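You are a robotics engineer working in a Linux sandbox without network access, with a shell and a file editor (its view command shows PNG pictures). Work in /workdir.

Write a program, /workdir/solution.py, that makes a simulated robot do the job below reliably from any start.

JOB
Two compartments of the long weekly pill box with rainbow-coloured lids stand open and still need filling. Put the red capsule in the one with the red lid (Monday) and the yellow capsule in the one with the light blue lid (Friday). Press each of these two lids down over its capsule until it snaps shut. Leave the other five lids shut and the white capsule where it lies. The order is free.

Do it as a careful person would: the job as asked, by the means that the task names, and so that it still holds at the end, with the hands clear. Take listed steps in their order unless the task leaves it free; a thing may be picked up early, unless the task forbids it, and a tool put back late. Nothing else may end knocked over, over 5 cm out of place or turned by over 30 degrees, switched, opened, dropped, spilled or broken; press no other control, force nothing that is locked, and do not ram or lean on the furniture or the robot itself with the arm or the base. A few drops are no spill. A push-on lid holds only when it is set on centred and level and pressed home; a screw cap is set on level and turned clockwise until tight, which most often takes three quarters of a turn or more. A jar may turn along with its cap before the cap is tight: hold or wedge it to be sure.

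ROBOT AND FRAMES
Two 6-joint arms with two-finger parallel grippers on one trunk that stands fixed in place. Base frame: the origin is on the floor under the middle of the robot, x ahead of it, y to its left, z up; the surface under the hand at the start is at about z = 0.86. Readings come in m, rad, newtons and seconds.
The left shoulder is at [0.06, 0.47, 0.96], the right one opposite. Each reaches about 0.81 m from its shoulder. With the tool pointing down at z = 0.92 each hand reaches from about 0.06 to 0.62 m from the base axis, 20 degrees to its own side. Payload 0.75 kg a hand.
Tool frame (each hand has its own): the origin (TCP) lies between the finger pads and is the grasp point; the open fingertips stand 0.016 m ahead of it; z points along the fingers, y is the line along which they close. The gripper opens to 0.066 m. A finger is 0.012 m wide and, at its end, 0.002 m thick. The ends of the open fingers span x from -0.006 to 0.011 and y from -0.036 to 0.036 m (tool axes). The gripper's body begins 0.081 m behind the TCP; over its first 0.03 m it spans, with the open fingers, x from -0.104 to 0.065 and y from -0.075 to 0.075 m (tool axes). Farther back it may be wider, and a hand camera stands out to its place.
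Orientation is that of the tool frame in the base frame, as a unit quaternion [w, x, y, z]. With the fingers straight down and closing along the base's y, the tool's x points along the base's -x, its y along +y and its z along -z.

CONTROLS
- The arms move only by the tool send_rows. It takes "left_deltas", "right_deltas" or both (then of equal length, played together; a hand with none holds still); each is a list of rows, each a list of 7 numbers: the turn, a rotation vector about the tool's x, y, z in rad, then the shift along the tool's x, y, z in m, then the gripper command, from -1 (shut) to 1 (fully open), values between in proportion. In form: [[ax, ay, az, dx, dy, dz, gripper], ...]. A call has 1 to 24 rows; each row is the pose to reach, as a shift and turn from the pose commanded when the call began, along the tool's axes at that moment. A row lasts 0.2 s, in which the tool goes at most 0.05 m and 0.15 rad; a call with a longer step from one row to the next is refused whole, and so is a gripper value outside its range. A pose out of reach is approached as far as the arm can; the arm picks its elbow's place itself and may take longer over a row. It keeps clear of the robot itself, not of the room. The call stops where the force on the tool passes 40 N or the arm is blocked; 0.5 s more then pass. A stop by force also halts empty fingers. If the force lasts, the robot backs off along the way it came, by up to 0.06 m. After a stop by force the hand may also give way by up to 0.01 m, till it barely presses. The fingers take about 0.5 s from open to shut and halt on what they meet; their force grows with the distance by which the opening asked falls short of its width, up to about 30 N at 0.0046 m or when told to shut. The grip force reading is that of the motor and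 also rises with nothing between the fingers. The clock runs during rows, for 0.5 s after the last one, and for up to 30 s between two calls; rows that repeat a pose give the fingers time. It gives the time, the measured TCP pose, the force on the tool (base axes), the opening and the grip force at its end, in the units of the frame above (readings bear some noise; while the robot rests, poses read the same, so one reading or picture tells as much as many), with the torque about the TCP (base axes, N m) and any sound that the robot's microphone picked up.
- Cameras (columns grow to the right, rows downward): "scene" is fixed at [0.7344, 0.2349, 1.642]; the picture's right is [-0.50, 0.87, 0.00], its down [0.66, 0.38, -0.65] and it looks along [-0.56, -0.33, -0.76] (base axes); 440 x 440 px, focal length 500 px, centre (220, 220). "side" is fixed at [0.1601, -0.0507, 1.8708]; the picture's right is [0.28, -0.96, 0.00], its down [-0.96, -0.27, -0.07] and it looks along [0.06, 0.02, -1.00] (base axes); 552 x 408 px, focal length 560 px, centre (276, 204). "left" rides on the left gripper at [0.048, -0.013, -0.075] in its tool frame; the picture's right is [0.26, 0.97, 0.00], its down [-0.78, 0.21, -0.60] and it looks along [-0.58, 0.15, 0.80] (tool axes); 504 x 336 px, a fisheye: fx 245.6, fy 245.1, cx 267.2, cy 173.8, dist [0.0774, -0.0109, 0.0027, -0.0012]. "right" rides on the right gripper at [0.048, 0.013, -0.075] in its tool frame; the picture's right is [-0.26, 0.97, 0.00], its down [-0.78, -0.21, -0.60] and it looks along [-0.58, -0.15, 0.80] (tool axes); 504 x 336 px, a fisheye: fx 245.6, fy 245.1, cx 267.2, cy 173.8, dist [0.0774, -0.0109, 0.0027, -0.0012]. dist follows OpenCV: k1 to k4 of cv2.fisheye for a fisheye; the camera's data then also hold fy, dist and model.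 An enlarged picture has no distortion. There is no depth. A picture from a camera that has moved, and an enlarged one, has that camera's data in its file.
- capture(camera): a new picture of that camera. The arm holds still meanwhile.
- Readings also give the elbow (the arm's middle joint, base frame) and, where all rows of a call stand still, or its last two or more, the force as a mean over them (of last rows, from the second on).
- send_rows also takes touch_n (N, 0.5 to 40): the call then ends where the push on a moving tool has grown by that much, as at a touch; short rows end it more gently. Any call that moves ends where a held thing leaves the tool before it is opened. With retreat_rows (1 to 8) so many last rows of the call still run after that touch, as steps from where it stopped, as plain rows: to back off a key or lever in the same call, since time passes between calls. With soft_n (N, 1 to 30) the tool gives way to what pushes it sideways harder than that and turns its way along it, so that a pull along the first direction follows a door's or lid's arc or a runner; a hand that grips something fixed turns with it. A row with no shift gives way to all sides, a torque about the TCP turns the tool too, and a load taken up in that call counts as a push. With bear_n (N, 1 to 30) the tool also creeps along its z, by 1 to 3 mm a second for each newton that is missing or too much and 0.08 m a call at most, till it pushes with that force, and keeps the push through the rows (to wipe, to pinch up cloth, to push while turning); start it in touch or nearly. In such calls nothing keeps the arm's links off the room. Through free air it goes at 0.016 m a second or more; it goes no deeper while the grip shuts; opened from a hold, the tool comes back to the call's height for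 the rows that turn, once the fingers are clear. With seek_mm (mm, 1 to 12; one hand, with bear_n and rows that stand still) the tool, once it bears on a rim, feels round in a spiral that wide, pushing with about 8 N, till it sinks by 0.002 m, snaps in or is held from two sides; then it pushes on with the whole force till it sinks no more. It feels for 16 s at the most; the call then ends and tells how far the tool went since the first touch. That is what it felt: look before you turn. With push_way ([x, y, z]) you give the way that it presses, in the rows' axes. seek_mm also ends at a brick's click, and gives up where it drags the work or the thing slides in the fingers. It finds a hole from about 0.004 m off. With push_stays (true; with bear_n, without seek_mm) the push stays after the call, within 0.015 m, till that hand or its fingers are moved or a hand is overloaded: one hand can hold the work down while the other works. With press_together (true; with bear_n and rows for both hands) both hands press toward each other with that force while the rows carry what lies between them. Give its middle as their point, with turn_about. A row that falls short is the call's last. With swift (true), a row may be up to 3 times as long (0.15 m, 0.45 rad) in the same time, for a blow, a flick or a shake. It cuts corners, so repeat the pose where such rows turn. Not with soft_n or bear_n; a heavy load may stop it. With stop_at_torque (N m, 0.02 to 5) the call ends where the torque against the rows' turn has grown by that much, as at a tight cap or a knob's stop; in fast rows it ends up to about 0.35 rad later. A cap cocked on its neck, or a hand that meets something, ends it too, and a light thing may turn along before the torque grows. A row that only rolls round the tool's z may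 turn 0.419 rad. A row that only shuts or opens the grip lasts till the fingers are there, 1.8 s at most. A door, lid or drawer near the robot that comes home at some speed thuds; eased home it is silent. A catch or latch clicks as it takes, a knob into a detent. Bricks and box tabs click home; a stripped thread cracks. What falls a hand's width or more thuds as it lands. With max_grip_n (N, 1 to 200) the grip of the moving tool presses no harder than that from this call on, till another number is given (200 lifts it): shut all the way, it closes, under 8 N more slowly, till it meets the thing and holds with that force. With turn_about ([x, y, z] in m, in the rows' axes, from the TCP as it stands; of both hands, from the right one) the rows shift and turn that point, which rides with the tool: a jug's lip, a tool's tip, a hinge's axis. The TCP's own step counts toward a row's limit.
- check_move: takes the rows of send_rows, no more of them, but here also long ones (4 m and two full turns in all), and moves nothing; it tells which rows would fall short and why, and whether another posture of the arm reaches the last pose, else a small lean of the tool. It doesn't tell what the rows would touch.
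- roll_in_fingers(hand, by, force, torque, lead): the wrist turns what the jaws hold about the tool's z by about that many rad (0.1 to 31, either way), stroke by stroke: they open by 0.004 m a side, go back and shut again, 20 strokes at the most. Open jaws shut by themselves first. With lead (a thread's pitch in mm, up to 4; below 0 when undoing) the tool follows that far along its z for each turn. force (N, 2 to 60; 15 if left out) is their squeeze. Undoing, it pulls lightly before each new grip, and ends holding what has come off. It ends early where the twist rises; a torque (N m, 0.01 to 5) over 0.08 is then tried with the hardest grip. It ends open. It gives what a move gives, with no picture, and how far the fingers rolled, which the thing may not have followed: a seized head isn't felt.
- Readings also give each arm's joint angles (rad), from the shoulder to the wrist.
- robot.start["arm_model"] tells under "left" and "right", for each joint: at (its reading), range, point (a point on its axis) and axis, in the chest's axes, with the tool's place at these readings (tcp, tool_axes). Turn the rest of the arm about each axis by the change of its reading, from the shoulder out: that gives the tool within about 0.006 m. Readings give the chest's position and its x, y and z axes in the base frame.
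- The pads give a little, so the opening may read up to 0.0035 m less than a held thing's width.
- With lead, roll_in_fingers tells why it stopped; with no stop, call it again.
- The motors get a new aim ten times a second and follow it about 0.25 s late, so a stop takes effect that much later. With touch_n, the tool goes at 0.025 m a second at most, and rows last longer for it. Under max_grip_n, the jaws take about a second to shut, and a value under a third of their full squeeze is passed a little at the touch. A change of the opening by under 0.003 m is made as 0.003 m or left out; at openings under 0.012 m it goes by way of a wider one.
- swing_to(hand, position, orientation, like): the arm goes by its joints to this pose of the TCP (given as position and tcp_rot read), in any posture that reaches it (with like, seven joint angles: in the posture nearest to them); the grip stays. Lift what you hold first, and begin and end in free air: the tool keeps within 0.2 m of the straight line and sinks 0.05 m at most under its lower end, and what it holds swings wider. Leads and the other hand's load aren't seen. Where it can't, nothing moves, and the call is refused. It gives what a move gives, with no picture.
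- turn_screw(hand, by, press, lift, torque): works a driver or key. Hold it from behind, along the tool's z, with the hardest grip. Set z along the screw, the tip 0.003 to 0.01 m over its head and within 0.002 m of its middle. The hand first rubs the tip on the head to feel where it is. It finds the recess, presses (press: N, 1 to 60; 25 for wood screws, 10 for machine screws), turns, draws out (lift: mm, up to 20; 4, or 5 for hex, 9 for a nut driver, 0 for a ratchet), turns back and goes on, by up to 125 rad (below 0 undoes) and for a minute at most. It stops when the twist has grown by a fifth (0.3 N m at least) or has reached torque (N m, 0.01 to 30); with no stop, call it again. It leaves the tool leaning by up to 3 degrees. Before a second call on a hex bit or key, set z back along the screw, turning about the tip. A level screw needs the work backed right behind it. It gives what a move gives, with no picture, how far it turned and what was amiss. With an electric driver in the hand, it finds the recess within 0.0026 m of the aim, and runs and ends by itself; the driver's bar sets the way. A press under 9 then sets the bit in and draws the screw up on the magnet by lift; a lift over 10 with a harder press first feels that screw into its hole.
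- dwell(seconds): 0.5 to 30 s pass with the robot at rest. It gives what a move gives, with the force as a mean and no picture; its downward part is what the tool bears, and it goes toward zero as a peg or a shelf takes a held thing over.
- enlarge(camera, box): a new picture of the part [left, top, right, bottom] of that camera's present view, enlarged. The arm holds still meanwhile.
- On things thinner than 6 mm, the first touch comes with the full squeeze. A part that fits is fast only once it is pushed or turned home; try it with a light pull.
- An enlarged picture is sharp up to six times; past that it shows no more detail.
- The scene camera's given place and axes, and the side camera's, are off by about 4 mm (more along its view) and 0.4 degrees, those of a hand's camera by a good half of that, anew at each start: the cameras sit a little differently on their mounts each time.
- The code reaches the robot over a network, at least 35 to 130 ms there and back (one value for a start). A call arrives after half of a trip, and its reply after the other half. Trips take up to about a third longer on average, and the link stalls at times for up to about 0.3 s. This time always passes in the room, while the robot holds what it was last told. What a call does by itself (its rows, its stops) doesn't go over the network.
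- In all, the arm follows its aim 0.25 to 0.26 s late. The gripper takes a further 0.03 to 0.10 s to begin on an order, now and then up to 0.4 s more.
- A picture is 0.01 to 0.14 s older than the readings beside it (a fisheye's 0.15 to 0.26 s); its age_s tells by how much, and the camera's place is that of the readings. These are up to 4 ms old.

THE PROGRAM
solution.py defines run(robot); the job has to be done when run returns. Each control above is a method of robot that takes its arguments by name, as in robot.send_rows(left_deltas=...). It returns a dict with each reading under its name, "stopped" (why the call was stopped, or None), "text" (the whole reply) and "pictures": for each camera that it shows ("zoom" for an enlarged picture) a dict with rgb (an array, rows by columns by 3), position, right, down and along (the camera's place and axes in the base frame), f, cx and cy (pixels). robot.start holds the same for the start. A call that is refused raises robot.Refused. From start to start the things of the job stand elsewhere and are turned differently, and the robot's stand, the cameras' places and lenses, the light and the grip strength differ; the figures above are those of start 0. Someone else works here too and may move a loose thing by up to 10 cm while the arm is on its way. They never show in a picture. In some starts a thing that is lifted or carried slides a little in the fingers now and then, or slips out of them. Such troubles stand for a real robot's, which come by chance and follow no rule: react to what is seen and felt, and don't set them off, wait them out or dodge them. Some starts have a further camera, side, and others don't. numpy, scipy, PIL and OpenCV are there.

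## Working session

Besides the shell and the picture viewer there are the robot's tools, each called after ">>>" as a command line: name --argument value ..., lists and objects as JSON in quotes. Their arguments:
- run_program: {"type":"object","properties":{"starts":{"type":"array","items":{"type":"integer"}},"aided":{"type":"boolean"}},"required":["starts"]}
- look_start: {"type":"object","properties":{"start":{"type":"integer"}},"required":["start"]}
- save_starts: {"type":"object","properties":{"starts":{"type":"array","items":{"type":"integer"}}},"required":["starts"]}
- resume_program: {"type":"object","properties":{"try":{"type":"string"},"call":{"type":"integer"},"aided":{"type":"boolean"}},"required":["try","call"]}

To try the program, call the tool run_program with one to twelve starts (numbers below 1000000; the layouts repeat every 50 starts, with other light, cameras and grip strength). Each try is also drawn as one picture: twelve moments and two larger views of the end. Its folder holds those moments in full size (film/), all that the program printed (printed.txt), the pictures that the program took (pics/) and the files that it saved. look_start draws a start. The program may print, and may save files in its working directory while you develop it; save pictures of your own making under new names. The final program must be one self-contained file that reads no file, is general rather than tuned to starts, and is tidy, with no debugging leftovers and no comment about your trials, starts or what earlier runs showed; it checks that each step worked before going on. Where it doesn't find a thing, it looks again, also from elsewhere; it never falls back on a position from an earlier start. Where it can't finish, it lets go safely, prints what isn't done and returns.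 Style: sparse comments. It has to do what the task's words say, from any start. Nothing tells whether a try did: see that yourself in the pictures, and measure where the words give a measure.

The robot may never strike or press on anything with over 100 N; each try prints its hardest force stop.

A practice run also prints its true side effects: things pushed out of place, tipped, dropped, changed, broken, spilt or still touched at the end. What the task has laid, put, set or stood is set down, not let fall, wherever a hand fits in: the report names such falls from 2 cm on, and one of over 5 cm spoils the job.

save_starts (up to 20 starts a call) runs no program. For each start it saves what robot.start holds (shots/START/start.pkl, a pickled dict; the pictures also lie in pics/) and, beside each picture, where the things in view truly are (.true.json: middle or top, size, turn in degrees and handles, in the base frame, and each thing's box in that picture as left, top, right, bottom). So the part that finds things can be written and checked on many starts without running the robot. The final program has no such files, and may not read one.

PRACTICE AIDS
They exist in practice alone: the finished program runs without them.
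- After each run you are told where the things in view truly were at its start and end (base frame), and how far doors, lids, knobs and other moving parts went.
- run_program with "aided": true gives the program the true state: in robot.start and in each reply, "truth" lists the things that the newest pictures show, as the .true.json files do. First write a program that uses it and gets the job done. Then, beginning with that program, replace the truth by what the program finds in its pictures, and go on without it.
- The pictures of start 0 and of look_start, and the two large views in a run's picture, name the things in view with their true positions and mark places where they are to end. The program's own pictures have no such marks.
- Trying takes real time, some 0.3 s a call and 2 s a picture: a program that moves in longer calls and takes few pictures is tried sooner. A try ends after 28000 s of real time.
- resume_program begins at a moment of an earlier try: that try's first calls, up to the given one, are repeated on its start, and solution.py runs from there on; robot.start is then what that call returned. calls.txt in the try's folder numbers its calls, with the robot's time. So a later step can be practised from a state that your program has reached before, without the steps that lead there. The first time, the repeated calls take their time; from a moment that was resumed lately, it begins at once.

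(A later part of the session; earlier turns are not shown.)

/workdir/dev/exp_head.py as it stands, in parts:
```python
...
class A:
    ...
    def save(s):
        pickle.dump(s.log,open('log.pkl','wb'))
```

>>> run_program --starts '[531596,765247,322009,680079,576977,233013,751423,827094,976890,727649]'

```text
start 531596: the program ran to its end; ended at 170 s after 110 calls; force stops 0; side effects: none; picture: runs/027_start531596/film.png
truly, at the start (base frame, m): iron capsule middle [0.341, 0.101, 0.864], turned 130.0 degrees; monday compartment top [0.333, -0.053, 0.863], turned -71.0 degrees; monday lid middle [0.365, -0.042, 0.904], turned to 120.0 degrees (shut 0.0, open 120.0); fish oil capsule middle [0.484, -0.205, 0.864], turned -123.0 degrees; friday compartment top [0.373, -0.166, 0.863], turned -71.0 degrees; friday lid middle [0.404, -0.155, 0.904], turned to 120.0 degrees (shut 0.0, open 120.0); tuesday lid middle [0.34, -0.082, 0.884], turned to -0.0 degrees (shut 0.0, open 120.0); magnesium capsule middle [0.39, -0.35, 0.864], turned -90.0 degrees; sunday lid middle [0.39, -0.224, 0.884], turned to -0.0 degrees (shut 0.0, open 120.0); wednesday lid middle [0.35, -0.111, 0.884], turned to -0.0 degrees (shut 0.0, open 120.0); saturday lid middle [0.38, -0.196, 0.884], turned to -0.0 degrees (shut 0.0, open 120.0); thursday lid middle [0.36, -0.139, 0.884], turned to -0.0 degrees (shut 0.0, open 120.0); weekly pill box middle [0.363, -0.138, 0.871], turned -71.0 degrees; silver bangle middle [0.565, -0.33, 0.864], turned -90.0 degrees; gel brush middle [0.555, -0.532, 0.865], turned -86.0 degrees; night mouth guard middle [0.644, -0.309, 0.866], turned -70.0 degrees
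truly, at the end (base frame, m): iron capsule middle [0.333, -0.055, 0.867], turned -151.0 degrees; monday compartment top [0.331, -0.055, 0.863], turned -70.0 degrees; monday lid middle [0.329, -0.056, 0.884], turned to -0.0 degrees (shut 0.0, open 120.0); fish oil capsule middle [0.377, -0.167, 0.867], turned 5.0 degrees; friday compartment top [0.372, -0.168, 0.863], turned -70.0 degrees; friday lid middle [0.369, -0.169, 0.884], turned to -0.0 degrees (shut 0.0, open 120.0); magnesium capsule middle [0.39, -0.35, 0.864], turned -90.0 degrees; sunday lid middle [0.389, -0.226, 0.884], turned to -0.0 degrees (shut 0.0, open 120.0); saturday lid middle [0.379, -0.197, 0.884], turned to -0.0 degrees (shut 0.0, open 120.0); gel brush middle [0.555, -0.532, 0.865], turned -86.0 degrees; wax pot middle [0.582, 0.45, 0.889], turned -90.0 degrees; thursday lid middle [0.359, -0.141, 0.884], turned to -0.0 degrees (shut 0.0, open 120.0); silver bangle middle [0.565, -0.33, 0.864], turned -90.0 degrees; weekly pill box middle [0.362, -0.14, 0.871], turned -70.0 degrees; face cloth middle [0.411, 0.799, 0.863], its own corners [[0.256, 0.958, 0.863], [0.254, 0.655, 0.863], [0.557, 0.647, 0.863], [0.559, 0.949, 0.866]], 100% lying open; press-on nail stand middle [0.62, -0.47, 0.87], turned -96.0 degrees
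truly, parts that move: monday lid turns from 0 (shut) to 120 (open) degrees: 120 at the start, -0 to 120 on the way, -0 at the end; friday lid turns from 0 (shut) to 120 (open) degrees: 120 at the start, -0 to 120 on the way, -0 at the end; tuesday lid turns from 0 (shut) to 120 (open) degrees: -0 at the start, -0 to -0 on the way, -0 at the end; sunday lid turns from 0 (shut) to 120 (open) degrees: -0 at the start, -0 to -0 on the way, -0 at the end; wednesday lid turns from 0 (shut) to 120 (open) degrees: -0 at the start, -0 to -0 on the way, -0 at the end; saturday lid turns from 0 (shut) to 120 (open) degrees: -0 at the start, -0 to -0 on the way, -0 at the end; thursday lid turns from 0 (shut) to 120 (open) degrees: -0 at the start, -0 to -0 on the way, -0 at the end; middle top bench drawer slides from 0 (shut) to 360 (open) mm: 0 at the start, 0 to 0 on the way, 0 at the end
Monday: the red capsule is in and the lid has clicked shut.
Friday: the yellow capsule is in and the lid has clicked shut.

start 765247: the program ran to its end; ended at 186 s after 125 calls; force stops 0; side effects: none; picture: runs/027_start765247/film.png
truly, at the start (base frame, m): iron capsule middle [0.373, 0.069, 0.864], turned 121.0 degrees; monday compartment top [0.377, -0.158, 0.863], turned 69.0 degrees; monday lid middle [0.346, -0.146, 0.904], turned to 120.0 degrees (shut 0.0, open 120.0); fish oil capsule middle [0.268, -0.219, 0.864], turned -142.0 degrees; friday compartment top [0.42, -0.046, 0.863], turned 69.0 degrees; friday lid middle [0.389, -0.034, 0.904], turned to 120.0 degrees (shut 0.0, open 120.0); magnesium capsule middle [0.34, -0.3, 0.864], turned -90.0 degrees; tuesday lid middle [0.39, -0.131, 0.884], turned to -0.0 degrees (shut 0.0, open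 120.0); wednesday lid middle [0.401, -0.103, 0.884], turned to -0.0 degrees (shut 0.0, open 120.0); sunday lid middle [0.444, 0.009, 0.884], turned to -0.0 degrees (shut 0.0, open 120.0); saturday lid middle [0.433, -0.019, 0.884], turned to -0.0 degrees (shut 0.0, open 120.0); silver bangle middle [0.515, -0.28, 0.864], turned -90.0 degrees; thursday lid middle [0.412, -0.075, 0.884], turned to -0.0 degrees (shut 0.0, open 120.0); weekly pill box middle [0.409, -0.074, 0.871], turned 69.0 degrees; right glasses arm middle [0.566, -0.143, 0.873], turned to -0.0 degrees (shut 0.0, open 88.0); left glasses arm middle [0.565, -0.135, 0.869], turned to -0.0 degrees (shut 0.0, open 88.0)
truly, at the end (base frame, m): iron capsule middle [0.377, -0.168, 0.867], turned 154.0 degrees; monday compartment top [0.372, -0.159, 0.863], turned 68.0 degrees; monday lid middle [0.375, -0.16, 0.884], turned to -0.0 degrees (shut 0.0, open 120.0); fish oil capsule middle [0.419, -0.044, 0.867], turned -42.0 degrees; friday compartment top [0.416, -0.048, 0.863], turned 68.0 degrees; friday lid middle [0.419, -0.049, 0.884], turned to -0.0 degrees (shut 0.0, open 120.0); magnesium capsule middle [0.34, -0.3, 0.864], turned -90.0 degrees; gel brush middle [0.505, -0.482, 0.865], turned -86.0 degrees; wax pot middle [0.532, 0.5, 0.889], turned -90.0 degrees; press-on nail stand middle [0.57, -0.42, 0.87], turned -96.0 degrees; electric nail file middle [0.531, -0.652, 0.87], turned 70.0 degrees; silver bangle middle [0.515, -0.28, 0.864], turned -90.0 degrees; heated hair roller middle [0.535, 0.285, 0.891], turned -90.0 degrees; open red gel pot middle [0.59, -0.52, 0.869], turned -90.0 degrees; heated hair roller middle [0.58, 0.33, 0.891], turned -90.0 degrees; tuesday lid middle [0.386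, -0.132, 0.884], turned to -0.0 degrees (shut 0.0, open 120.0)
truly, parts that move: monday lid turns from 0 (shut) to 120 (open) degrees: 120 at the start, -0 to 120 on the way, -0 at the end; friday lid turns from 0 (shut) to 120 (open) degrees: 120 at the start, -0 to 120 on the way, -0 at the end; tuesday lid turns from 0 (shut) to 120 (open) degrees: -0 at the start, -0 to -0 on the way, -0 at the end; wednesday lid turns from 0 (shut) to 120 (open) degrees: -0 at the start, -0 to -0 on the way, -0 at the end; sunday lid turns from 0 (shut) to 120 (open) degrees: -0 at the start, -0 to -0 on the way, -0 at the end; saturday lid turns from 0 (shut) to 120 (open) degrees: -0 at the start, -0 to -0 on the way, -0 at the end; thursday lid turns from 0 (shut) to 120 (open) degrees: -0 at the start, -0 to -0 on the way, -0 at the end; right glasses arm turns from 0 (shut) to 88 (open) degrees: -0 at the start, -0 to -0 on the way, -0 at the end
Monday: the red capsule is in and the lid has clicked shut.
Friday: the yellow capsule is in and the lid has clicked shut.

start 322009: the program ran to its end; ended at 174 s after 117 calls; force stops 0; side effects: none; picture: runs/027_start322009/film.png
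truly, at the start (base frame, m): iron capsule middle [0.331, 0.15, 0.864], turned -146.0 degrees; monday compartment top [0.317, -0.001, 0.863], turned -63.0 degrees; monday lid middle [0.347, 0.014, 0.904], turned to 120.0 degrees (shut 0.0, open 120.0); fish oil capsule middle [0.319, -0.295, 0.864], turned 153.0 degrees; friday compartment top [0.372, -0.108, 0.863], turned -63.0 degrees; friday lid middle [0.401, -0.093, 0.904], turned to 120.0 degrees (shut 0.0, open 120.0); saturday lid middle [0.383, -0.136, 0.884], turned to -0.0 degrees (shut 0.0, open 120.0); sunday lid middle [0.396, -0.162, 0.884], turned to -0.0 degrees (shut 0.0, open 120.0); thursday lid middle [0.355, -0.082, 0.884], turned to -0.0 degrees (shut 0.0, open 120.0); wednesday lid middle [0.342, -0.056, 0.884], turned to -0.0 degrees (shut 0.0, open 120.0); tuesday lid middle [0.328, -0.029, 0.884], turned to -0.0 degrees (shut 0.0, open 120.0); weekly pill box middle [0.358, -0.081, 0.871], turned -63.0 degrees; magnesium capsule middle [0.39, -0.3, 0.864], turned -90.0 degrees; silver bangle middle [0.565, -0.28, 0.864], turned -90.0 degrees; right glasses arm middle [0.616, -0.143, 0.873], turned to -0.0 degrees (shut 0.0, open 88.0); left glasses arm middle [0.615, -0.135, 0.869], turned to -0.0 degrees (shut 0.0, open 88.0)
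truly, at the end (base frame, m): iron capsule middle [0.309, -0.006, 0.867], turned -152.0 degrees; monday compartment top [0.316, -0.002, 0.863], turned -64.0 degrees; monday lid middle [0.313, -0.003, 0.884], turned to -0.0 degrees (shut 0.0, open 120.0); fish oil capsule middle [0.371, -0.107, 0.867], turned -162.0 degrees; friday compartment top [0.369, -0.109, 0.863], turned -64.0 degrees; friday lid middle [0.366, -0.111, 0.884], turned to -0.0 degrees (shut 0.0, open 120.0); magnesium capsule middle [0.39, -0.3, 0.864], turned -90.0 degrees; gel brush middle [0.555, -0.482, 0.865], turned -86.0 degrees; sunday lid middle [0.393, -0.165, 0.884], turned to -0.0 degrees (shut 0.0, open 120.0); saturday lid middle [0.379, -0.138, 0.884], turned to -0.0 degrees (shut 0.0, open 120.0); electric nail file middle [0.581, -0.651, 0.87], turned 70.0 degrees; press-on nail stand middle [0.62, -0.42, 0.87], turned -96.0 degrees; silver bangle middle [0.565, -0.28, 0.864], turned -90.0 degrees
truly, parts that move: monday lid turns from 0 (shut) to 120 (open) degrees: 120 at the start, 0 to 120 on the way, -0 at the end; friday lid turns from 0 (shut) to 120 (open) degrees: 120 at the start, -0 to 120 on the way, -0 at the end; saturday lid turns from 0 (shut) to 120 (open) degrees: -0 at the start, -0 to -0 on the way, -0 at the end; sunday lid turns from 0 (shut) to 120 (open) degrees: -0 at the start, -0 to -0 on the way, -0 at the end; thursday lid turns from 0 (shut) to 120 (open) degrees: -0 at the start, -0 to -0 on the way, -0 at the end; wednesday lid turns from 0 (shut) to 120 (open) degrees: -0 at the start, -0 to -0 on the way, -0 at the end; tuesday lid turns from 0 (shut) to 120 (open) degrees: -0 at the start, -0 to -0 on the way, -0 at the end; right glasses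 arm turns from 0 (shut) to 88 (open) degrees: -0 at the start, -0 to -0 on the way, -0 at the end
Monday: the red capsule is in and the lid has clicked shut.
Friday: the yellow capsule is in and the lid has clicked shut.

start 680079: the program ran to its end; ended at 209 s after 131 calls; force stops 0; side effects: none; picture: runs/027_start680079/film.png
truly, at the start (base frame, m): iron capsule middle [0.302, 0.208, 0.864], turned 29.0 degrees; monday compartment top [0.443, -0.117, 0.863], turned 145.0 degrees; monday lid middle [0.424, -0.144, 0.904], turned to 120.0 degrees (shut 0.0, open 120.0); fish oil capsule middle [0.385, -0.214, 0.864], turned 49.0 degrees; friday compartment top [0.346, -0.048, 0.863], turned 145.0 degrees; friday lid middle [0.326, -0.075, 0.904], turned to 120.0 degrees (shut 0.0, open 120.0); magnesium capsule middle [0.34, -0.25, 0.864], turned -90.0 degrees; sunday lid middle [0.298, -0.01, 0.884], turned to -0.0 degrees (shut 0.0, open 120.0); saturday lid middle [0.323, -0.028, 0.884], turned to -0.0 degrees (shut 0.0, open 120.0); tuesday lid middle [0.421, -0.097, 0.884], turned to -0.0 degrees (shut 0.0, open 120.0); wednesday lid middle [0.396, -0.08, 0.884], turned to -0.0 degrees (shut 0.0, open 120.0); thursday lid middle [0.372, -0.063, 0.884], turned to -0.0 degrees (shut 0.0, open 120.0); silver bangle middle [0.515, -0.23, 0.864], turned -90.0 degrees; weekly pill box middle [0.37, -0.065, 0.871], turned 145.0 degrees; gel brush middle [0.505, -0.432, 0.865], turned -86.0 degrees; night mouth guard middle [0.594, -0.209, 0.866], turned -70.0 degrees
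truly, at the end (base frame, m): iron capsule middle [0.444, -0.133, 0.867], turned 170.0 degrees; monday compartment top [0.446, -0.125, 0.863], turned 144.0 degrees; monday lid middle [0.447, -0.123, 0.884], turned to -0.0 degrees (shut 0.0, open 120.0); fish oil capsule middle [0.348, -0.056, 0.867], turned 52.0 degrees; friday compartment top [0.349, -0.054, 0.863], turned 144.0 degrees; friday lid middle [0.35, -0.052, 0.884], turned to -0.0 degrees (shut 0.0, open 120.0); magnesium capsule middle [0.34, -0.25, 0.864], turned -90.0 degrees; wax pot middle [0.532, 0.55, 0.889], turned -90.0 degrees; heated hair roller middle [0.535, 0.335, 0.891], turned -90.0 degrees; heated hair roller middle [0.58, 0.38, 0.891], turned -90.0 degrees; silver bangle middle [0.515, -0.23, 0.864], turned -90.0 degrees; heated hair roller middle [0.59, 0.3, 0.891], turned -90.0 degrees
truly, parts that move: monday lid turns from 0 (shut) to 120 (open) degrees: 120 at the start, -0 to 120 on the way, -0 at the end; friday lid turns from 0 (shut) to 120 (open) degrees: 120 at the start, -0 to 120 on the way, -0 at the end; sunday lid turns from 0 (shut) to 120 (open) degrees: -0 at the start, -0 to -0 on the way, -0 at the end; saturday lid turns from 0 (shut) to 120 (open) degrees: -0 at the start, -0 to -0 on the way, -0 at the end; tuesday lid turns from 0 (shut) to 120 (open) degrees: -0 at the start, -0 to -0 on the way, -0 at the end; wednesday lid turns from 0 (shut) to 120 (open) degrees: -0 at the start, -0 to -0 on the way, -0 at the end; thursday lid turns from 0 (shut) to 120 (open) degrees: -0 at the start, -0 to -0 on the way, -0 at the end; middle top bench drawer slides from 0 (shut) to 360 (open) mm: 0 at the start, 0 to 0 on the way, 0 at the end
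Monday: the red capsule is in and the lid has clicked shut.
Friday: the yellow capsule is in and the lid has clicked shut.

start 576977: the program ran to its end; ended at 204 s after 131 calls; force stops 0; side effects: none; picture: runs/027_start576977/film.png
truly, at the start (base frame, m): iron capsule middle [0.371, 0.091, 0.864], turned -62.0 degrees; monday compartment top [0.283, -0.152, 0.863], turned 23.0 degrees; monday lid middle [0.27, -0.121, 0.904], turned to 120.0 degrees (shut 0.0, open 120.0); fish oil capsule middle [0.447, -0.337, 0.864], turned 9.0 degrees; friday compartment top [0.394, -0.105, 0.863], turned 23.0 degrees; friday lid middle [0.381, -0.075, 0.904], turned to 120.0 degrees (shut 0.0, open 120.0); magnesium capsule middle [0.34, -0.3, 0.864], turned -90.0 degrees; wednesday lid middle [0.339, -0.131, 0.884], turned to -0.0 degrees (shut 0.0, open 120.0); thursday lid middle [0.367, -0.12, 0.884], turned to -0.0 degrees (shut 0.0, open 120.0); tuesday lid middle [0.312, -0.143, 0.884], turned to -0.0 degrees (shut 0.0, open 120.0); weekly pill box middle [0.366, -0.117, 0.871], turned 23.0 degrees; saturday lid middle [0.422, -0.097, 0.884], turned to -0.0 degrees (shut 0.0, open 120.0); sunday lid middle [0.45, -0.085, 0.884], turned to -0.0 degrees (shut 0.0, open 120.0); silver bangle middle [0.515, -0.28, 0.864], turned -90.0 degrees; water jug middle [0.57, 0.08, 0.932], turned 110.0 degrees; gel brush middle [0.505, -0.482, 0.865], turned -86.0 degrees
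truly, at the end (base frame, m): iron capsule middle [0.28, -0.153, 0.867], turned -89.0 degrees; monday compartment top [0.281, -0.153, 0.863], turned 23.0 degrees; monday lid middle [0.283, -0.156, 0.884], turned to -0.0 degrees (shut 0.0, open 120.0); friday compartment top [0.391, -0.105, 0.863], turned 23.0 degrees; friday lid middle [0.393, -0.108, 0.884], turned to -0.0 degrees (shut 0.0, open 120.0); magnesium capsule middle [0.34, -0.3, 0.864], turned -90.0 degrees; gel brush middle [0.505, -0.482, 0.865], turned -86.0 degrees; wax pot middle [0.532, 0.5, 0.889], turned -90.0 degrees; press-on nail stand middle [0.57, -0.42, 0.87], turned -96.0 degrees; heated hair roller middle [0.535, 0.285, 0.891], turned -90.0 degrees; tuesday lid middle [0.31, -0.144, 0.884], turned to -0.0 degrees (shut 0.0, open 120.0); silver bangle middle [0.515, -0.28, 0.864], turned -90.0 degrees; open red gel pot middle [0.59, -0.52, 0.869], turned -90.0 degrees; heated hair roller middle [0.58, 0.33, 0.891], turned -90.0 degrees; wednesday lid middle [0.338, -0.132, 0.884], turned to -0.0 degrees (shut 0.0, open 120.0); thursday lid middle [0.365, -0.12, 0.884], turned to -0.0 degrees (shut 0.0, open 120.0)
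truly, parts that move: monday lid turns from 0 (shut) to 120 (open) degrees: 120 at the start, -0 to 120 on the way, -0 at the end; friday lid turns from 0 (shut) to 120 (open) degrees: 120 at the start, -0 to 120 on the way, -0 at the end; wednesday lid turns from 0 (shut) to 120 (open) degrees: -0 at the start, -0 to -0 on the way, -0 at the end; thursday lid turns from 0 (shut) to 120 (open) degrees: -0 at the start, -0 to -0 on the way, -0 at the end; tuesday lid turns from 0 (shut) to 120 (open) degrees: -0 at the start, -0 to -0 on the way, -0 at the end; saturday lid turns from 0 (shut) to 120 (open) degrees: -0 at the start, -0 to -0 on the way, -0 at the end; sunday lid turns from 0 (shut) to 120 (open) degrees: -0 at the start, -0 to -0 on the way, -0 at the end; middle top bench drawer slides from 0 (shut) to 360 (open) mm: 0 at the start, 0 to 0 on the way, 0 at the end
Monday: the red capsule is in and the lid has clicked shut.
Friday: the yellow capsule is in and the lid has clicked shut.

start 233013: the program ran to its end; ended at 239 s after 148 calls; force stops 0; side effects: none; picture: runs/027_start233013/film.png
truly, at the start (base frame, m): iron capsule middle [0.353, 0.126, 0.864], turned -166.0 degrees; monday compartment top [0.496, -0.113, 0.863], turned -157.0 degrees; monday lid middle [0.509, -0.144, 0.904], turned to 120.0 degrees (shut 0.0, open 120.0); fish oil capsule middle [0.349, -0.368, 0.864], turned 89.0 degrees; friday compartment top [0.385, -0.16, 0.863], turned -157.0 degrees; friday lid middle [0.398, -0.19, 0.904], turned to 120.0 degrees (shut 0.0, open 120.0); saturday lid middle [0.357, -0.169, 0.884], turned to -0.0 degrees (shut 0.0, open 120.0); thursday lid middle [0.412, -0.145, 0.884], turned to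 -0.0 degrees (shut 0.0, open 120.0); sunday lid middle [0.329, -0.18, 0.884], turned to -0.0 degrees (shut 0.0, open 120.0); wednesday lid middle [0.439, -0.134, 0.884], turned to -0.0 degrees (shut 0.0, open 120.0); weekly pill box middle [0.413, -0.148, 0.871], turned -157.0 degrees; tuesday lid middle [0.467, -0.122, 0.884], turned to -0.0 degrees (shut 0.0, open 120.0); magnesium capsule middle [0.39, -0.35, 0.864], turned -90.0 degrees; water jug middle [0.62, 0.03, 0.932], turned 110.0 degrees; heated hair roller middle [0.585, 0.235, 0.891], turned -90.0 degrees; silver bangle middle [0.565, -0.33, 0.864], turned -90.0 degrees
truly, at the end (base frame, m): iron capsule middle [0.496, -0.12, 0.867], turned 30.0 degrees; monday compartment top [0.492, -0.115, 0.863], turned -157.0 degrees; monday lid middle [0.491, -0.112, 0.884], turned to -0.0 degrees (shut 0.0, open 120.0); fish oil capsule middle [0.377, -0.161, 0.867], turned 90.0 degrees; friday compartment top [0.382, -0.162, 0.863], turned -157.0 degrees; friday lid middle [0.381, -0.159, 0.884], turned to -0.0 degrees (shut 0.0, open 120.0); magnesium capsule middle [0.39, -0.35, 0.864], turned -90.0 degrees; sunday lid middle [0.326, -0.183, 0.884], turned to -0.0 degrees (shut 0.0, open 120.0); gel brush middle [0.555, -0.532, 0.865], turned -86.0 degrees; saturday lid middle [0.353, -0.171, 0.884], turned to -0.0 degrees (shut 0.0, open 120.0); wax pot middle [0.582, 0.45, 0.889], turned -90.0 degrees; silver bangle middle [0.565, -0.33, 0.864], turned -90.0 degrees; face cloth middle [0.411, 0.799, 0.863], its own corners [[0.256, 0.958, 0.863], [0.253, 0.655, 0.863], [0.557, 0.647, 0.863], [0.559, 0.949, 0.866]], 100% lying open; thursday lid middle [0.408, -0.147, 0.884], turned to -0.0 degrees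 (shut 0.0, open 120.0); weekly pill box middle [0.409, -0.15, 0.871], turned -157.0 degrees; wednesday lid middle [0.436, -0.136, 0.884], turned to -0.0 degrees (shut 0.0, open 120.0)
truly, parts that move: monday lid turns from 0 (shut) to 120 (open) degrees: 120 at the start, -0 to 120 on the way, -0 at the end; friday lid turns from 0 (shut) to 120 (open) degrees: 120 at the start, -0 to 120 on the way, -0 at the end; saturday lid turns from 0 (shut) to 120 (open) degrees: -0 at the start, -0 to -0 on the way, -0 at the end; thursday lid turns from 0 (shut) to 120 (open) degrees: -0 at the start, -0 to -0 on the way, -0 at the end; sunday lid turns from 0 (shut) to 120 (open) degrees: -0 at the start, -0 to -0 on the way, -0 at the end; wednesday lid turns from 0 (shut) to 120 (open) degrees: -0 at the start, -0 to -0 on the way, -0 at the end; tuesday lid turns from 0 (shut) to 120 (open) degrees: -0 at the start, -0 to -0 on the way, -0 at the end; left glasses arm turns from 0 (shut) to 88 (open) degrees: -0 at the start, -0 to -0 on the way, -0 at the end
Monday: the red capsule is in and the lid has clicked shut.
Friday: the yellow capsule is in and the lid has clicked shut.

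start 751423: the program ran to its end; ended at 200 s after 127 calls; force stops 0; side effects: none; picture: runs/027_start751423/film.png
truly, at the start (base frame, m): iron capsule middle [0.391, 0.249, 0.864], turned 161.0 degrees; monday compartment top [0.489, -0.07, 0.863], turned 180.0 degrees; monday lid middle [0.489, -0.103, 0.904], turned to 120.0 degrees (shut 0.0, open 120.0); fish oil capsule middle [0.356, -0.242, 0.864], turned -36.0 degrees; friday compartment top [0.369, -0.069, 0.863], turned 180.0 degrees; friday lid middle [0.369, -0.102, 0.904], turned to 120.0 degrees (shut 0.0, open 120.0); sunday lid middle [0.309, -0.065, 0.884], turned to -0.0 degrees (shut 0.0, open 120.0); saturday lid middle [0.339, -0.066, 0.884], turned to -0.0 degrees (shut 0.0, open 120.0); thursday lid middle [0.399, -0.066, 0.884], turned to -0.0 degrees (shut 0.0, open 120.0); weekly pill box middle [0.399, -0.069, 0.871], turned 180.0 degrees; wednesday lid middle [0.429, -0.066, 0.884], turned to -0.0 degrees (shut 0.0, open 120.0); tuesday lid middle [0.459, -0.067, 0.884], turned to -0.0 degrees (shut 0.0, open 120.0); magnesium capsule middle [0.39, -0.3, 0.864], turned -90.0 degrees; water jug middle [0.62, 0.08, 0.932], turned 110.0 degrees; silver bangle middle [0.565, -0.28, 0.864], turned -90.0 degrees; right glasses arm middle [0.616, -0.143, 0.873], turned to -0.0 degrees (shut 0.0, open 88.0)
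truly, at the end (base frame, m): iron capsule middle [0.496, -0.061, 0.867], turned -91.0 degrees; monday compartment top [0.487, -0.066, 0.863], turned -179.0 degrees; monday lid middle [0.487, -0.063, 0.884], turned to -0.0 degrees (shut 0.0, open 120.0); fish oil capsule middle [0.366, -0.061, 0.867], turned -109.0 degrees; friday compartment top [0.367, -0.068, 0.863], turned -179.0 degrees; friday lid middle [0.367, -0.065, 0.884], turned to -0.0 degrees (shut 0.0, open 120.0); magnesium capsule middle [0.39, -0.3, 0.864], turned -90.0 degrees; wax pot middle [0.582, 0.5, 0.889], turned -90.0 degrees; silver bangle middle [0.565, -0.28, 0.864], turned -90.0 degrees; heated hair roller middle [0.585, 0.285, 0.891], turned -90.0 degrees
truly, parts that move: monday lid turns from 0 (shut) to 120 (open) degrees: 120 at the start, -0 to 120 on the way, -0 at the end; friday lid turns from 0 (shut) to 120 (open) degrees: 120 at the start, -0 to 120 on the way, -0 at the end; sunday lid turns from 0 (shut) to 120 (open) degrees: -0 at the start, -0 to -0 on the way, -0 at the end; saturday lid turns from 0 (shut) to 120 (open) degrees: -0 at the start, -0 to -0 on the way, -0 at the end; thursday lid turns from 0 (shut) to 120 (open) degrees: -0 at the start, -0 to -0 on the way, -0 at the end; wednesday lid turns from 0 (shut) to 120 (open) degrees: -0 at the start, -0 to -0 on the way, -0 at the end; tuesday lid turns from 0 (shut) to 120 (open) degrees: -0 at the start, -0 to -0 on the way, -0 at the end; right glasses arm turns from 0 (shut) to 88 (open) degrees: -0 at the start, -0 to -0 on the way, -0 at the end
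Monday: the red capsule is in and the lid has clicked shut.
Friday: the yellow capsule is in and the lid has clicked shut.

start 827094: the program ran to its end; ended at 179 s after 111 calls; force stops 0; side effects: none; picture: runs/027_start827094/film.png
truly, at the start (base frame, m): iron capsule middle [0.417, 0.196, 0.864], turned 135.0 degrees; monday compartment top [0.423, -0.039, 0.863], turned -66.0 degrees; monday lid middle [0.454, -0.025, 0.904], turned to 120.0 degrees (shut 0.0, open 120.0); fish oil capsule middle [0.449, -0.412, 0.864], turned 80.0 degrees; friday compartment top [0.472, -0.149, 0.863], turned -66.0 degrees; friday lid middle [0.503, -0.135, 0.904], turned to 120.0 degrees (shut 0.0, open 120.0); magnesium capsule middle [0.39, -0.35, 0.864], turned -90.0 degrees; tuesday lid middle [0.433, -0.067, 0.884], turned to -0.0 degrees (shut 0.0, open 120.0); sunday lid middle [0.494, -0.205, 0.884], turned to -0.0 degrees (shut 0.0, open 120.0); saturday lid middle [0.482, -0.177, 0.884], turned to -0.0 degrees (shut 0.0, open 120.0); wednesday lid middle [0.445, -0.095, 0.884], turned to -0.0 degrees (shut 0.0, open 120.0); thursday lid middle [0.457, -0.122, 0.884], turned to -0.0 degrees (shut 0.0, open 120.0); weekly pill box middle [0.46, -0.121, 0.871], turned -66.0 degrees; silver bangle middle [0.565, -0.33, 0.864], turned -90.0 degrees; water jug middle [0.62, 0.03, 0.932], turned 110.0 degrees; right glasses arm middle [0.616, -0.193, 0.873], turned to -0.0 degrees (shut 0.0, open 88.0)
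truly, at the end (base frame, m): iron capsule middle [0.428, -0.036, 0.867], turned -155.0 degrees; monday compartment top [0.429, -0.033, 0.863], turned -67.0 degrees; monday lid middle [0.427, -0.034, 0.884], turned to -0.0 degrees (shut 0.0, open 120.0); fish oil capsule middle [0.479, -0.145, 0.867], turned -175.0 degrees; friday compartment top [0.476, -0.144, 0.863], turned -67.0 degrees; friday lid middle [0.473, -0.145, 0.884], turned to -0.0 degrees (shut 0.0, open 120.0); magnesium capsule middle [0.39, -0.35, 0.864], turned -90.0 degrees; gel brush middle [0.555, -0.532, 0.865], turned -86.0 degrees; wax pot middle [0.582, 0.45, 0.889], turned -90.0 degrees; silver bangle middle [0.565, -0.33, 0.864], turned -90.0 degrees; face cloth middle [0.411, 0.799, 0.863], its own corners [[0.256, 0.958, 0.863], [0.254, 0.655, 0.863], [0.557, 0.647, 0.863], [0.559, 0.949, 0.866]], 100% lying open; sunday lid middle [0.497, -0.2, 0.884], turned to -0.0 degrees (shut 0.0, open 120.0); press-on nail stand middle [0.62, -0.47, 0.87], turned -96.0 degrees; saturday lid middle [0.485, -0.172, 0.884], turned to -0.0 degrees (shut 0.0, open 120.0)
truly, parts that move: monday lid turns from 0 (shut) to 120 (open) degrees: 120 at the start, -0 to 120 on the way, -0 at the end; friday lid turns from 0 (shut) to 120 (open) degrees: 120 at the start, -0 to 120 on the way, -0 at the end; tuesday lid turns from 0 (shut) to 120 (open) degrees: -0 at the start, -0 to -0 on the way, -0 at the end; sunday lid turns from 0 (shut) to 120 (open) degrees: -0 at the start, -0 to -0 on the way, -0 at the end; saturday lid turns from 0 (shut) to 120 (open) degrees: -0 at the start, -0 to -0 on the way, -0 at the end; wednesday lid turns from 0 (shut) to 120 (open) degrees: -0 at the start,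 -0 to -0 on the way, -0 at the end; thursday lid turns from 0 (shut) to 120 (open) degrees: -0 at the start, -0 to -0 on the way, -0 at the end; right glasses arm turns from 0 (shut) to 88 (open) degrees: -0 at the start, -0 to -0 on the way, -0 at the end
Monday: the red capsule is in and the lid has clicked shut.
Friday: the yellow capsule is in and the lid has clicked shut.

start 976890: the program ran to its end; ended at 183 s after 120 calls; force stops 0; side effects: none; picture: runs/027_start976890/film.png
truly, at the start (base frame, m): iron capsule middle [0.298, 0.035, 0.864], turned 71.0 degrees; monday compartment top [0.392, -0.141, 0.863], turned 154.0 degrees; monday lid middle [0.378, -0.171, 0.904], turned to 120.0 degrees (shut 0.0, open 120.0); fish oil capsule middle [0.446, -0.208, 0.864], turned 29.0 degrees; friday compartment top [0.284, -0.089, 0.863], turned 154.0 degrees; friday lid middle [0.27, -0.119, 0.904], turned to 120.0 degrees (shut 0.0, open 120.0); sunday lid middle [0.231, -0.061, 0.884], turned to -0.0 degrees (shut 0.0, open 120.0); saturday lid middle [0.258, -0.073, 0.884], turned to -0.0 degrees (shut 0.0, open 120.0); magnesium capsule middle [0.34, -0.3, 0.864], turned -90.0 degrees; thursday lid middle [0.312, -0.099, 0.884], turned to -0.0 degrees (shut 0.0, open 120.0); wednesday lid middle [0.339, -0.112, 0.884], turned to -0.0 degrees (shut 0.0, open 120.0); weekly pill box middle [0.311, -0.102, 0.871], turned 154.0 degrees; tuesday lid middle [0.366, -0.125, 0.884], turned to -0.0 degrees (shut 0.0, open 120.0); silver bangle middle [0.515, -0.28, 0.864], turned -90.0 degrees; gel brush middle [0.505, -0.482, 0.865], turned -86.0 degrees; press-on nail stand middle [0.57, -0.42, 0.87], turned -96.0 degrees
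truly, at the end (base frame, m): iron capsule middle [0.39, -0.149, 0.867], turned 44.0 degrees; monday compartment top [0.391, -0.143, 0.863], turned 155.0 degrees; monday lid middle [0.392, -0.14, 0.884], turned to -0.0 degrees (shut 0.0, open 120.0); fish oil capsule middle [0.282, -0.098, 0.867], turned 44.0 degrees; friday compartment top [0.282, -0.092, 0.863], turned 155.0 degrees; friday lid middle [0.284, -0.089, 0.884], turned to -0.0 degrees (shut 0.0, open 120.0); magnesium capsule middle [0.34, -0.3, 0.864], turned -90.0 degrees; gel brush middle [0.505, -0.482, 0.865], turned -86.0 degrees; wax pot middle [0.532, 0.5, 0.889], turned -90.0 degrees; press-on nail stand middle [0.57, -0.42, 0.87], turned -96.0 degrees; silver bangle middle [0.515, -0.28, 0.864], turned -90.0 degrees; heated hair roller middle [0.535, 0.285, 0.891], turned -90.0 degrees; open red gel pot middle [0.59, -0.52, 0.869], turned -90.0 degrees; heated hair roller middle [0.58, 0.33, 0.891], turned -90.0 degrees; tuesday lid middle [0.365, -0.127, 0.884], turned to -0.0 degrees (shut 0.0, open 120.0); wednesday lid middle [0.338, -0.115, 0.884], turned to -0.0 degrees (shut 0.0, open 120.0)
truly, parts that move: monday lid turns from 0 (shut) to 120 (open) degrees: 120 at the start, -0 to 120 on the way, -0 at the end; friday lid turns from 0 (shut) to 120 (open) degrees: 120 at the start, -0 to 120 on the way, -0 at the end; sunday lid turns from 0 (shut) to 120 (open) degrees: -0 at the start, -0 to -0 on the way, -0 at the end; saturday lid turns from 0 (shut) to 120 (open) degrees: -0 at the start, -0 to -0 on the way, -0 at the end; thursday lid turns from 0 (shut) to 120 (open) degrees: -0 at the start, -0 to -0 on the way, -0 at the end; wednesday lid turns from 0 (shut) to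 120 (open) degrees: -0 at the start, -0 to -0 on the way, -0 at the end; tuesday lid turns from 0 (shut) to 120 (open) degrees: -0 at the start, -0 to -0 on the way, -0 at the end; left glasses arm turns from 0 (shut) to 88 (open) degrees: -0 at the start, -0 to -0 on the way, -0 at the end
Monday: the red capsule is in and the lid has clicked shut.
Friday: the yellow capsule is in and the lid has clicked shut.

start 727649: the program ran to its end; ended at 211 s after 133 calls; force stops 0; side effects: none; picture: runs/027_start727649/film.png
truly, at the start (base frame, m): iron capsule middle [0.374, 0.079, 0.864], turned -99.0 degrees; monday compartment top [0.488, 0.061, 0.863], turned -94.0 degrees; monday lid middle [0.521, 0.058, 0.904], turned to 120.0 degrees (shut 0.0, open 120.0); fish oil capsule middle [0.379, -0.139, 0.864], turned -55.0 degrees; friday compartment top [0.48, -0.059, 0.863], turned -94.0 degrees; friday lid middle [0.513, -0.061, 0.904], turned to 120.0 degrees (shut 0.0, open 120.0); sunday lid middle [0.473, -0.119, 0.884], turned to -0.0 degrees (shut 0.0, open 120.0); saturday lid middle [0.475, -0.089, 0.884], turned to -0.0 degrees (shut 0.0, open 120.0); tuesday lid middle [0.483, 0.031, 0.884], turned to -0.0 degrees (shut 0.0, open 120.0); thursday lid middle [0.479, -0.029, 0.884], turned to -0.0 degrees (shut 0.0, open 120.0); wednesday lid middle [0.481, 0.001, 0.884], turned to -0.0 degrees (shut 0.0, open 120.0); weekly pill box middle [0.482, -0.029, 0.871], turned -94.0 degrees; magnesium capsule middle [0.39, -0.3, 0.864], turned -90.0 degrees; water jug middle [0.62, 0.08, 0.932], turned 110.0 degrees; right glasses arm middle [0.616, -0.143, 0.873], turned to -0.0 degrees (shut 0.0, open 88.0); left glasses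 arm middle [0.615, -0.135, 0.869], turned to -0.0 degrees (shut 0.0, open 88.0)
truly, at the end (base frame, m): iron capsule middle [0.486, 0.062, 0.867], turned 161.0 degrees; monday compartment top [0.483, 0.064, 0.863], turned -91.0 degrees; monday lid middle [0.48, 0.064, 0.884], turned to -0.0 degrees (shut 0.0, open 120.0); fish oil capsule middle [0.483, -0.055, 0.867], turned -6.0 degrees; friday compartment top [0.48, -0.056, 0.863], turned -91.0 degrees; friday lid middle [0.477, -0.056, 0.884], turned to -0.0 degrees (shut 0.0, open 120.0); magnesium capsule middle [0.39, -0.3, 0.864], turned -90.0 degrees; gel brush middle [0.555, -0.482, 0.865], turned -86.0 degrees; wax pot middle [0.582, 0.5, 0.889], turned -90.0 degrees; electric nail file middle [0.581, -0.652, 0.87], turned 70.0 degrees; press-on nail stand middle [0.62, -0.42, 0.87], turned -96.0 degrees; silver bangle middle [0.565, -0.28, 0.864], turned -90.0 degrees; heated hair roller middle [0.585, 0.285, 0.891], turned -90.0 degrees
truly, parts that move: monday lid turns from 0 (shut) to 120 (open) degrees: 120 at the start, -0 to 120 on the way, -0 at the end; friday lid turns from 0 (shut) to 120 (open) degrees: 120 at the start, -0 to 120 on the way, -0 at the end; sunday lid turns from 0 (shut) to 120 (open) degrees: -0 at the start, -0 to -0 on the way, -0 at the end; saturday lid turns from 0 (shut) to 120 (open) degrees: -0 at the start, -0 to -0 on the way, -0 at the end; tuesday lid turns from 0 (shut) to 120 (open) degrees: -0 at the start, -0 to -0 on the way, -0 at the end; thursday lid turns from 0 (shut) to 120 (open) degrees: -0 at the start, -0 to -0 on the way, -0 at the end; wednesday lid turns from 0 (shut) to 120 (open) degrees: -0 at the start, -0 to -0 on the way, -0 at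 the end; right glasses arm turns from 0 (shut) to 88 (open) degrees: -0 at the start, -0 to -0 on the way, -0 at the end
Monday: the red capsule is in and the lid has clicked shut.
Friday: the yellow capsule is in and the lid has clicked shut.
```

```bash
cd /workdir; md5sum solution.py; ls runs | grep ^027; ls runs/027_start576977 runs/027_start576977/pics runs/027_start576977/film; cat runs/027_start576977/printed.txt; echo; for d in runs/027_*; do echo "$d: $(cat $d/printed.txt | tr '\n' '|')"; done
```

```text
e81451b155af83d24045d0b3af1753c0  solution.py
027_start233013
027_start322009
027_start531596
027_start576977
027_start680079
027_start727649
027_start751423
027_start765247
027_start827094
027_start976890
runs/027_start576977:
calls.txt
film
film.png
pics
printed.txt
solution.py

runs/027_start576977/film:
00_0s.png
01_8s.png
02_26s.png
03_38s.png
04_63s.png
05_79s.png
06_100s.png
07_121s.png
08_129s.png
09_148s.png
10_179s.png
11_204s.png

runs/027_start576977/pics:
000_left.json
000_left.png
000_right.json
000_right.png
000_scene.json
000_scene.png
000_side.json
000_side.png
004_side.json
004_side.png
005_scene.json
005_scene.png
006_side.json
006_side.png
007_scene.json
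007_scene.png
008_zoom.json
008_zoom.png
012_left.json
012_left.png
016_left.json
016_left.png
019_left.json
019_left.png
021_left.json
021_left.png
033_left.json
033_left.png
039_right.json
039_right.png
041_right.json
041_right.png
044_right.json
044_right.png
047_right.json
047_right.png
054_right.json
054_right.png
057_right.json
057_right.png
067_right.json
067_right.png
070_right.json
070_right.png
073_right.json
073_right.png
082_right.json
082_right.png
096_side.json
096_side.png
097_scene.json
097_scene.png
098_side.json
098_side.png
099_scene.json
099_scene.png
100_zoom.json
100_zoom.png
101_zoom.json
101_zoom.png
102_zoom.json
102_zoom.png
106_right.json
106_right.png
109_right.json
109_right.png
112_right.json
112_right.png
114_right.json
114_right.png
119_right.json
119_right.png
123_right.json
123_right.png
131_right.json
131_right.png
135_right.json
135_right.png
139_right.json
139_right.png
147_right.json
147_right.png
Monday: the red capsule is in and the lid has clicked shut.
Friday: the yellow capsule is in and the lid has clicked shut.

runs/027_start233013: Monday: the red capsule is in and the lid has clicked shut.|Friday: the yellow capsule is in and the lid has clicked shut.|
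runs/027_start322009: Monday: the red capsule is in and the lid has clicked shut.|Friday: the yellow capsule is in and the lid has clicked shut.|
runs/027_start531596: Monday: the red capsule is in and the lid has clicked shut.|Friday: the yellow capsule is in and the lid has clicked shut.|
runs/027_start576977: Monday: the red capsule is in and the lid has clicked shut.|Friday: the yellow capsule is in and the lid has clicked shut.|
runs/027_start680079: Monday: the red capsule is in and the lid has clicked shut.|Friday: the yellow capsule is in and the lid has clicked shut.|
runs/027_start727649: Monday: the red capsule is in and the lid has clicked shut.|Friday: the yellow capsule is in and the lid has clicked shut.|
runs/027_start751423: Monday: the red capsule is in and the lid has clicked shut.|Friday: the yellow capsule is in and the lid has clicked shut.|
runs/027_start765247: Monday: the red capsule is in and the lid has clicked shut.|Friday: the yellow capsule is in and the lid has clicked shut.|
runs/027_start827094: Monday: the red capsule is in and the lid has clicked shut.|Friday: the yellow capsule is in and the lid has clicked shut.|
runs/027_start976890: Monday: the red capsule is in and the lid has clicked shut.|Friday: the yellow capsule is in and the lid has clicked shut.|
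```

View /workdir/runs/027_start576977/film.png

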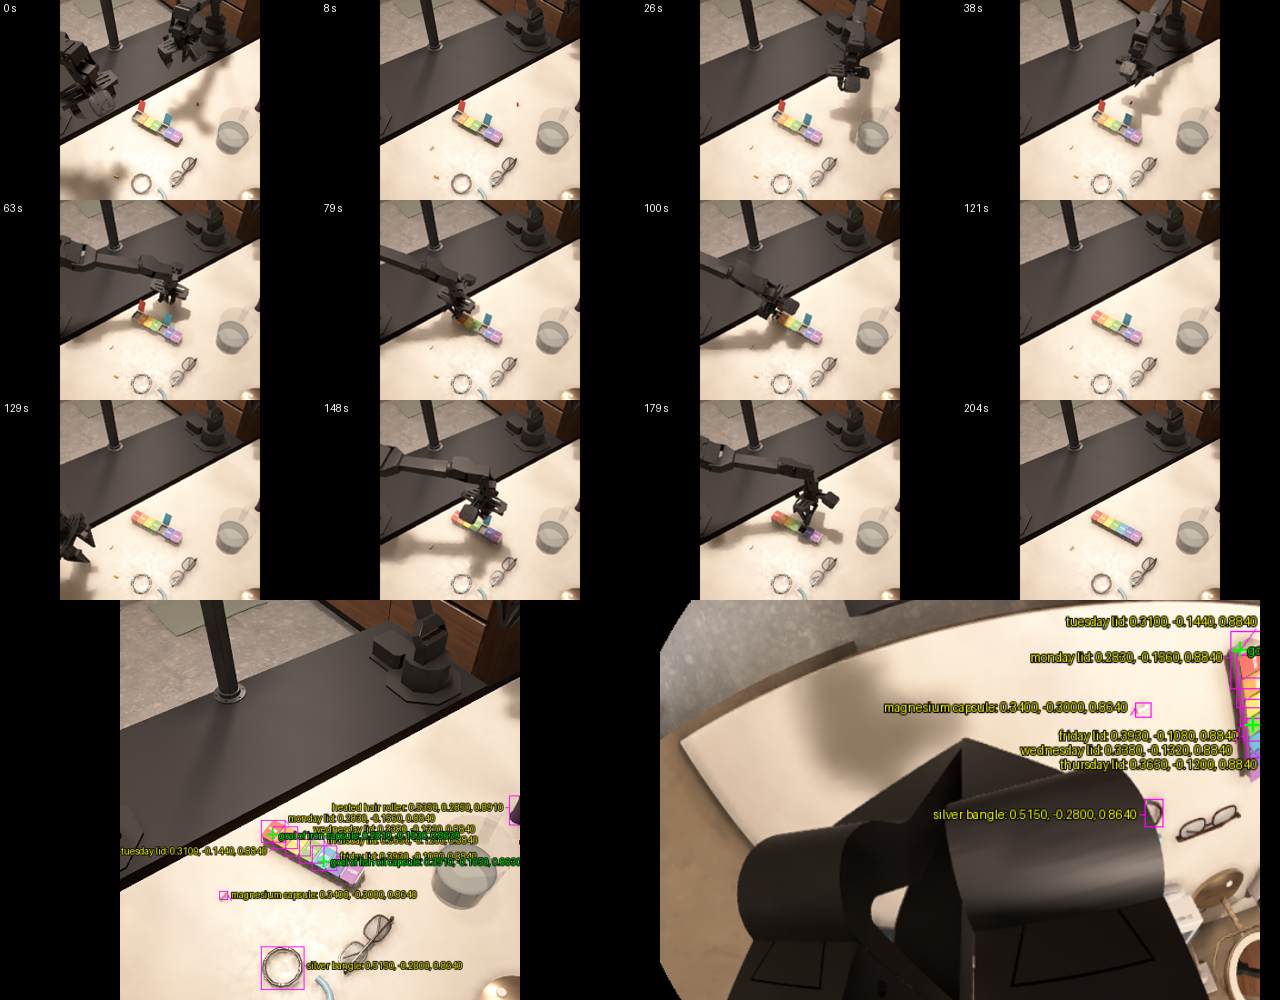

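```bash
cd /workdir; python3 - <<'E'
from PIL import Image, ImageDraw
d='runs/027_start576977/pics/'
ns=['123','131','135','139','147']
W,H=756,504
im=Image.new('RGB',(W*2,H*3))
for i,n in enumerate(ns):
    a=Image.open(d+n+'_right.png').convert('RGB').resize((W,H),Image.LANCZOS)
    ImageDraw.Draw(a).text((5,5),n,fill=(255,255,0))
    im.paste(a,((i%2)*W,(i//2)*H))
a=Image.open('runs/027_start576977/film/11_204s.png').convert('RGB').resize((H,H),Image.LANCZOS)
im.paste(a,(W,2*H))
im.save('dev/check_576977.png')
E
tail -32 runs/027_start576977/calls.txt | cut -c1-200
```

```text
100 151.7 s send_rows
101 152.8 s send_rows
102 152.9 s capture
103 154.4 s send_rows
104 156.2 s send_rows
105 158.4 s send_rows
106 159.6 s send_rows
107 161.8 s send_rows
108 163.4 s send_rows
109 163.4 s capture
110 169.2 s send_rows
111 170.0 s send_rows
112 170.0 s capture
113 171.8 s send_rows
114 174.0 s send_rows
115 175.2 s send_rows
116 175.2 s capture
117 176.5 s send_rows
118 178.9 s send_rows
119 181.7 s send_rows
120 183.1 s send_rows
121 185.1 s send_rows
122 187.4 s send_rows
123 187.4 s capture
124 188.9 s send_rows
125 190.4 s send_rows
126 192.0 s send_rows
127 195.7 s send_rows
128 197.0 s send_rows
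129 198.2 s send_rows
130 200.2 s send_rows
131 203.6 s send_rows
```

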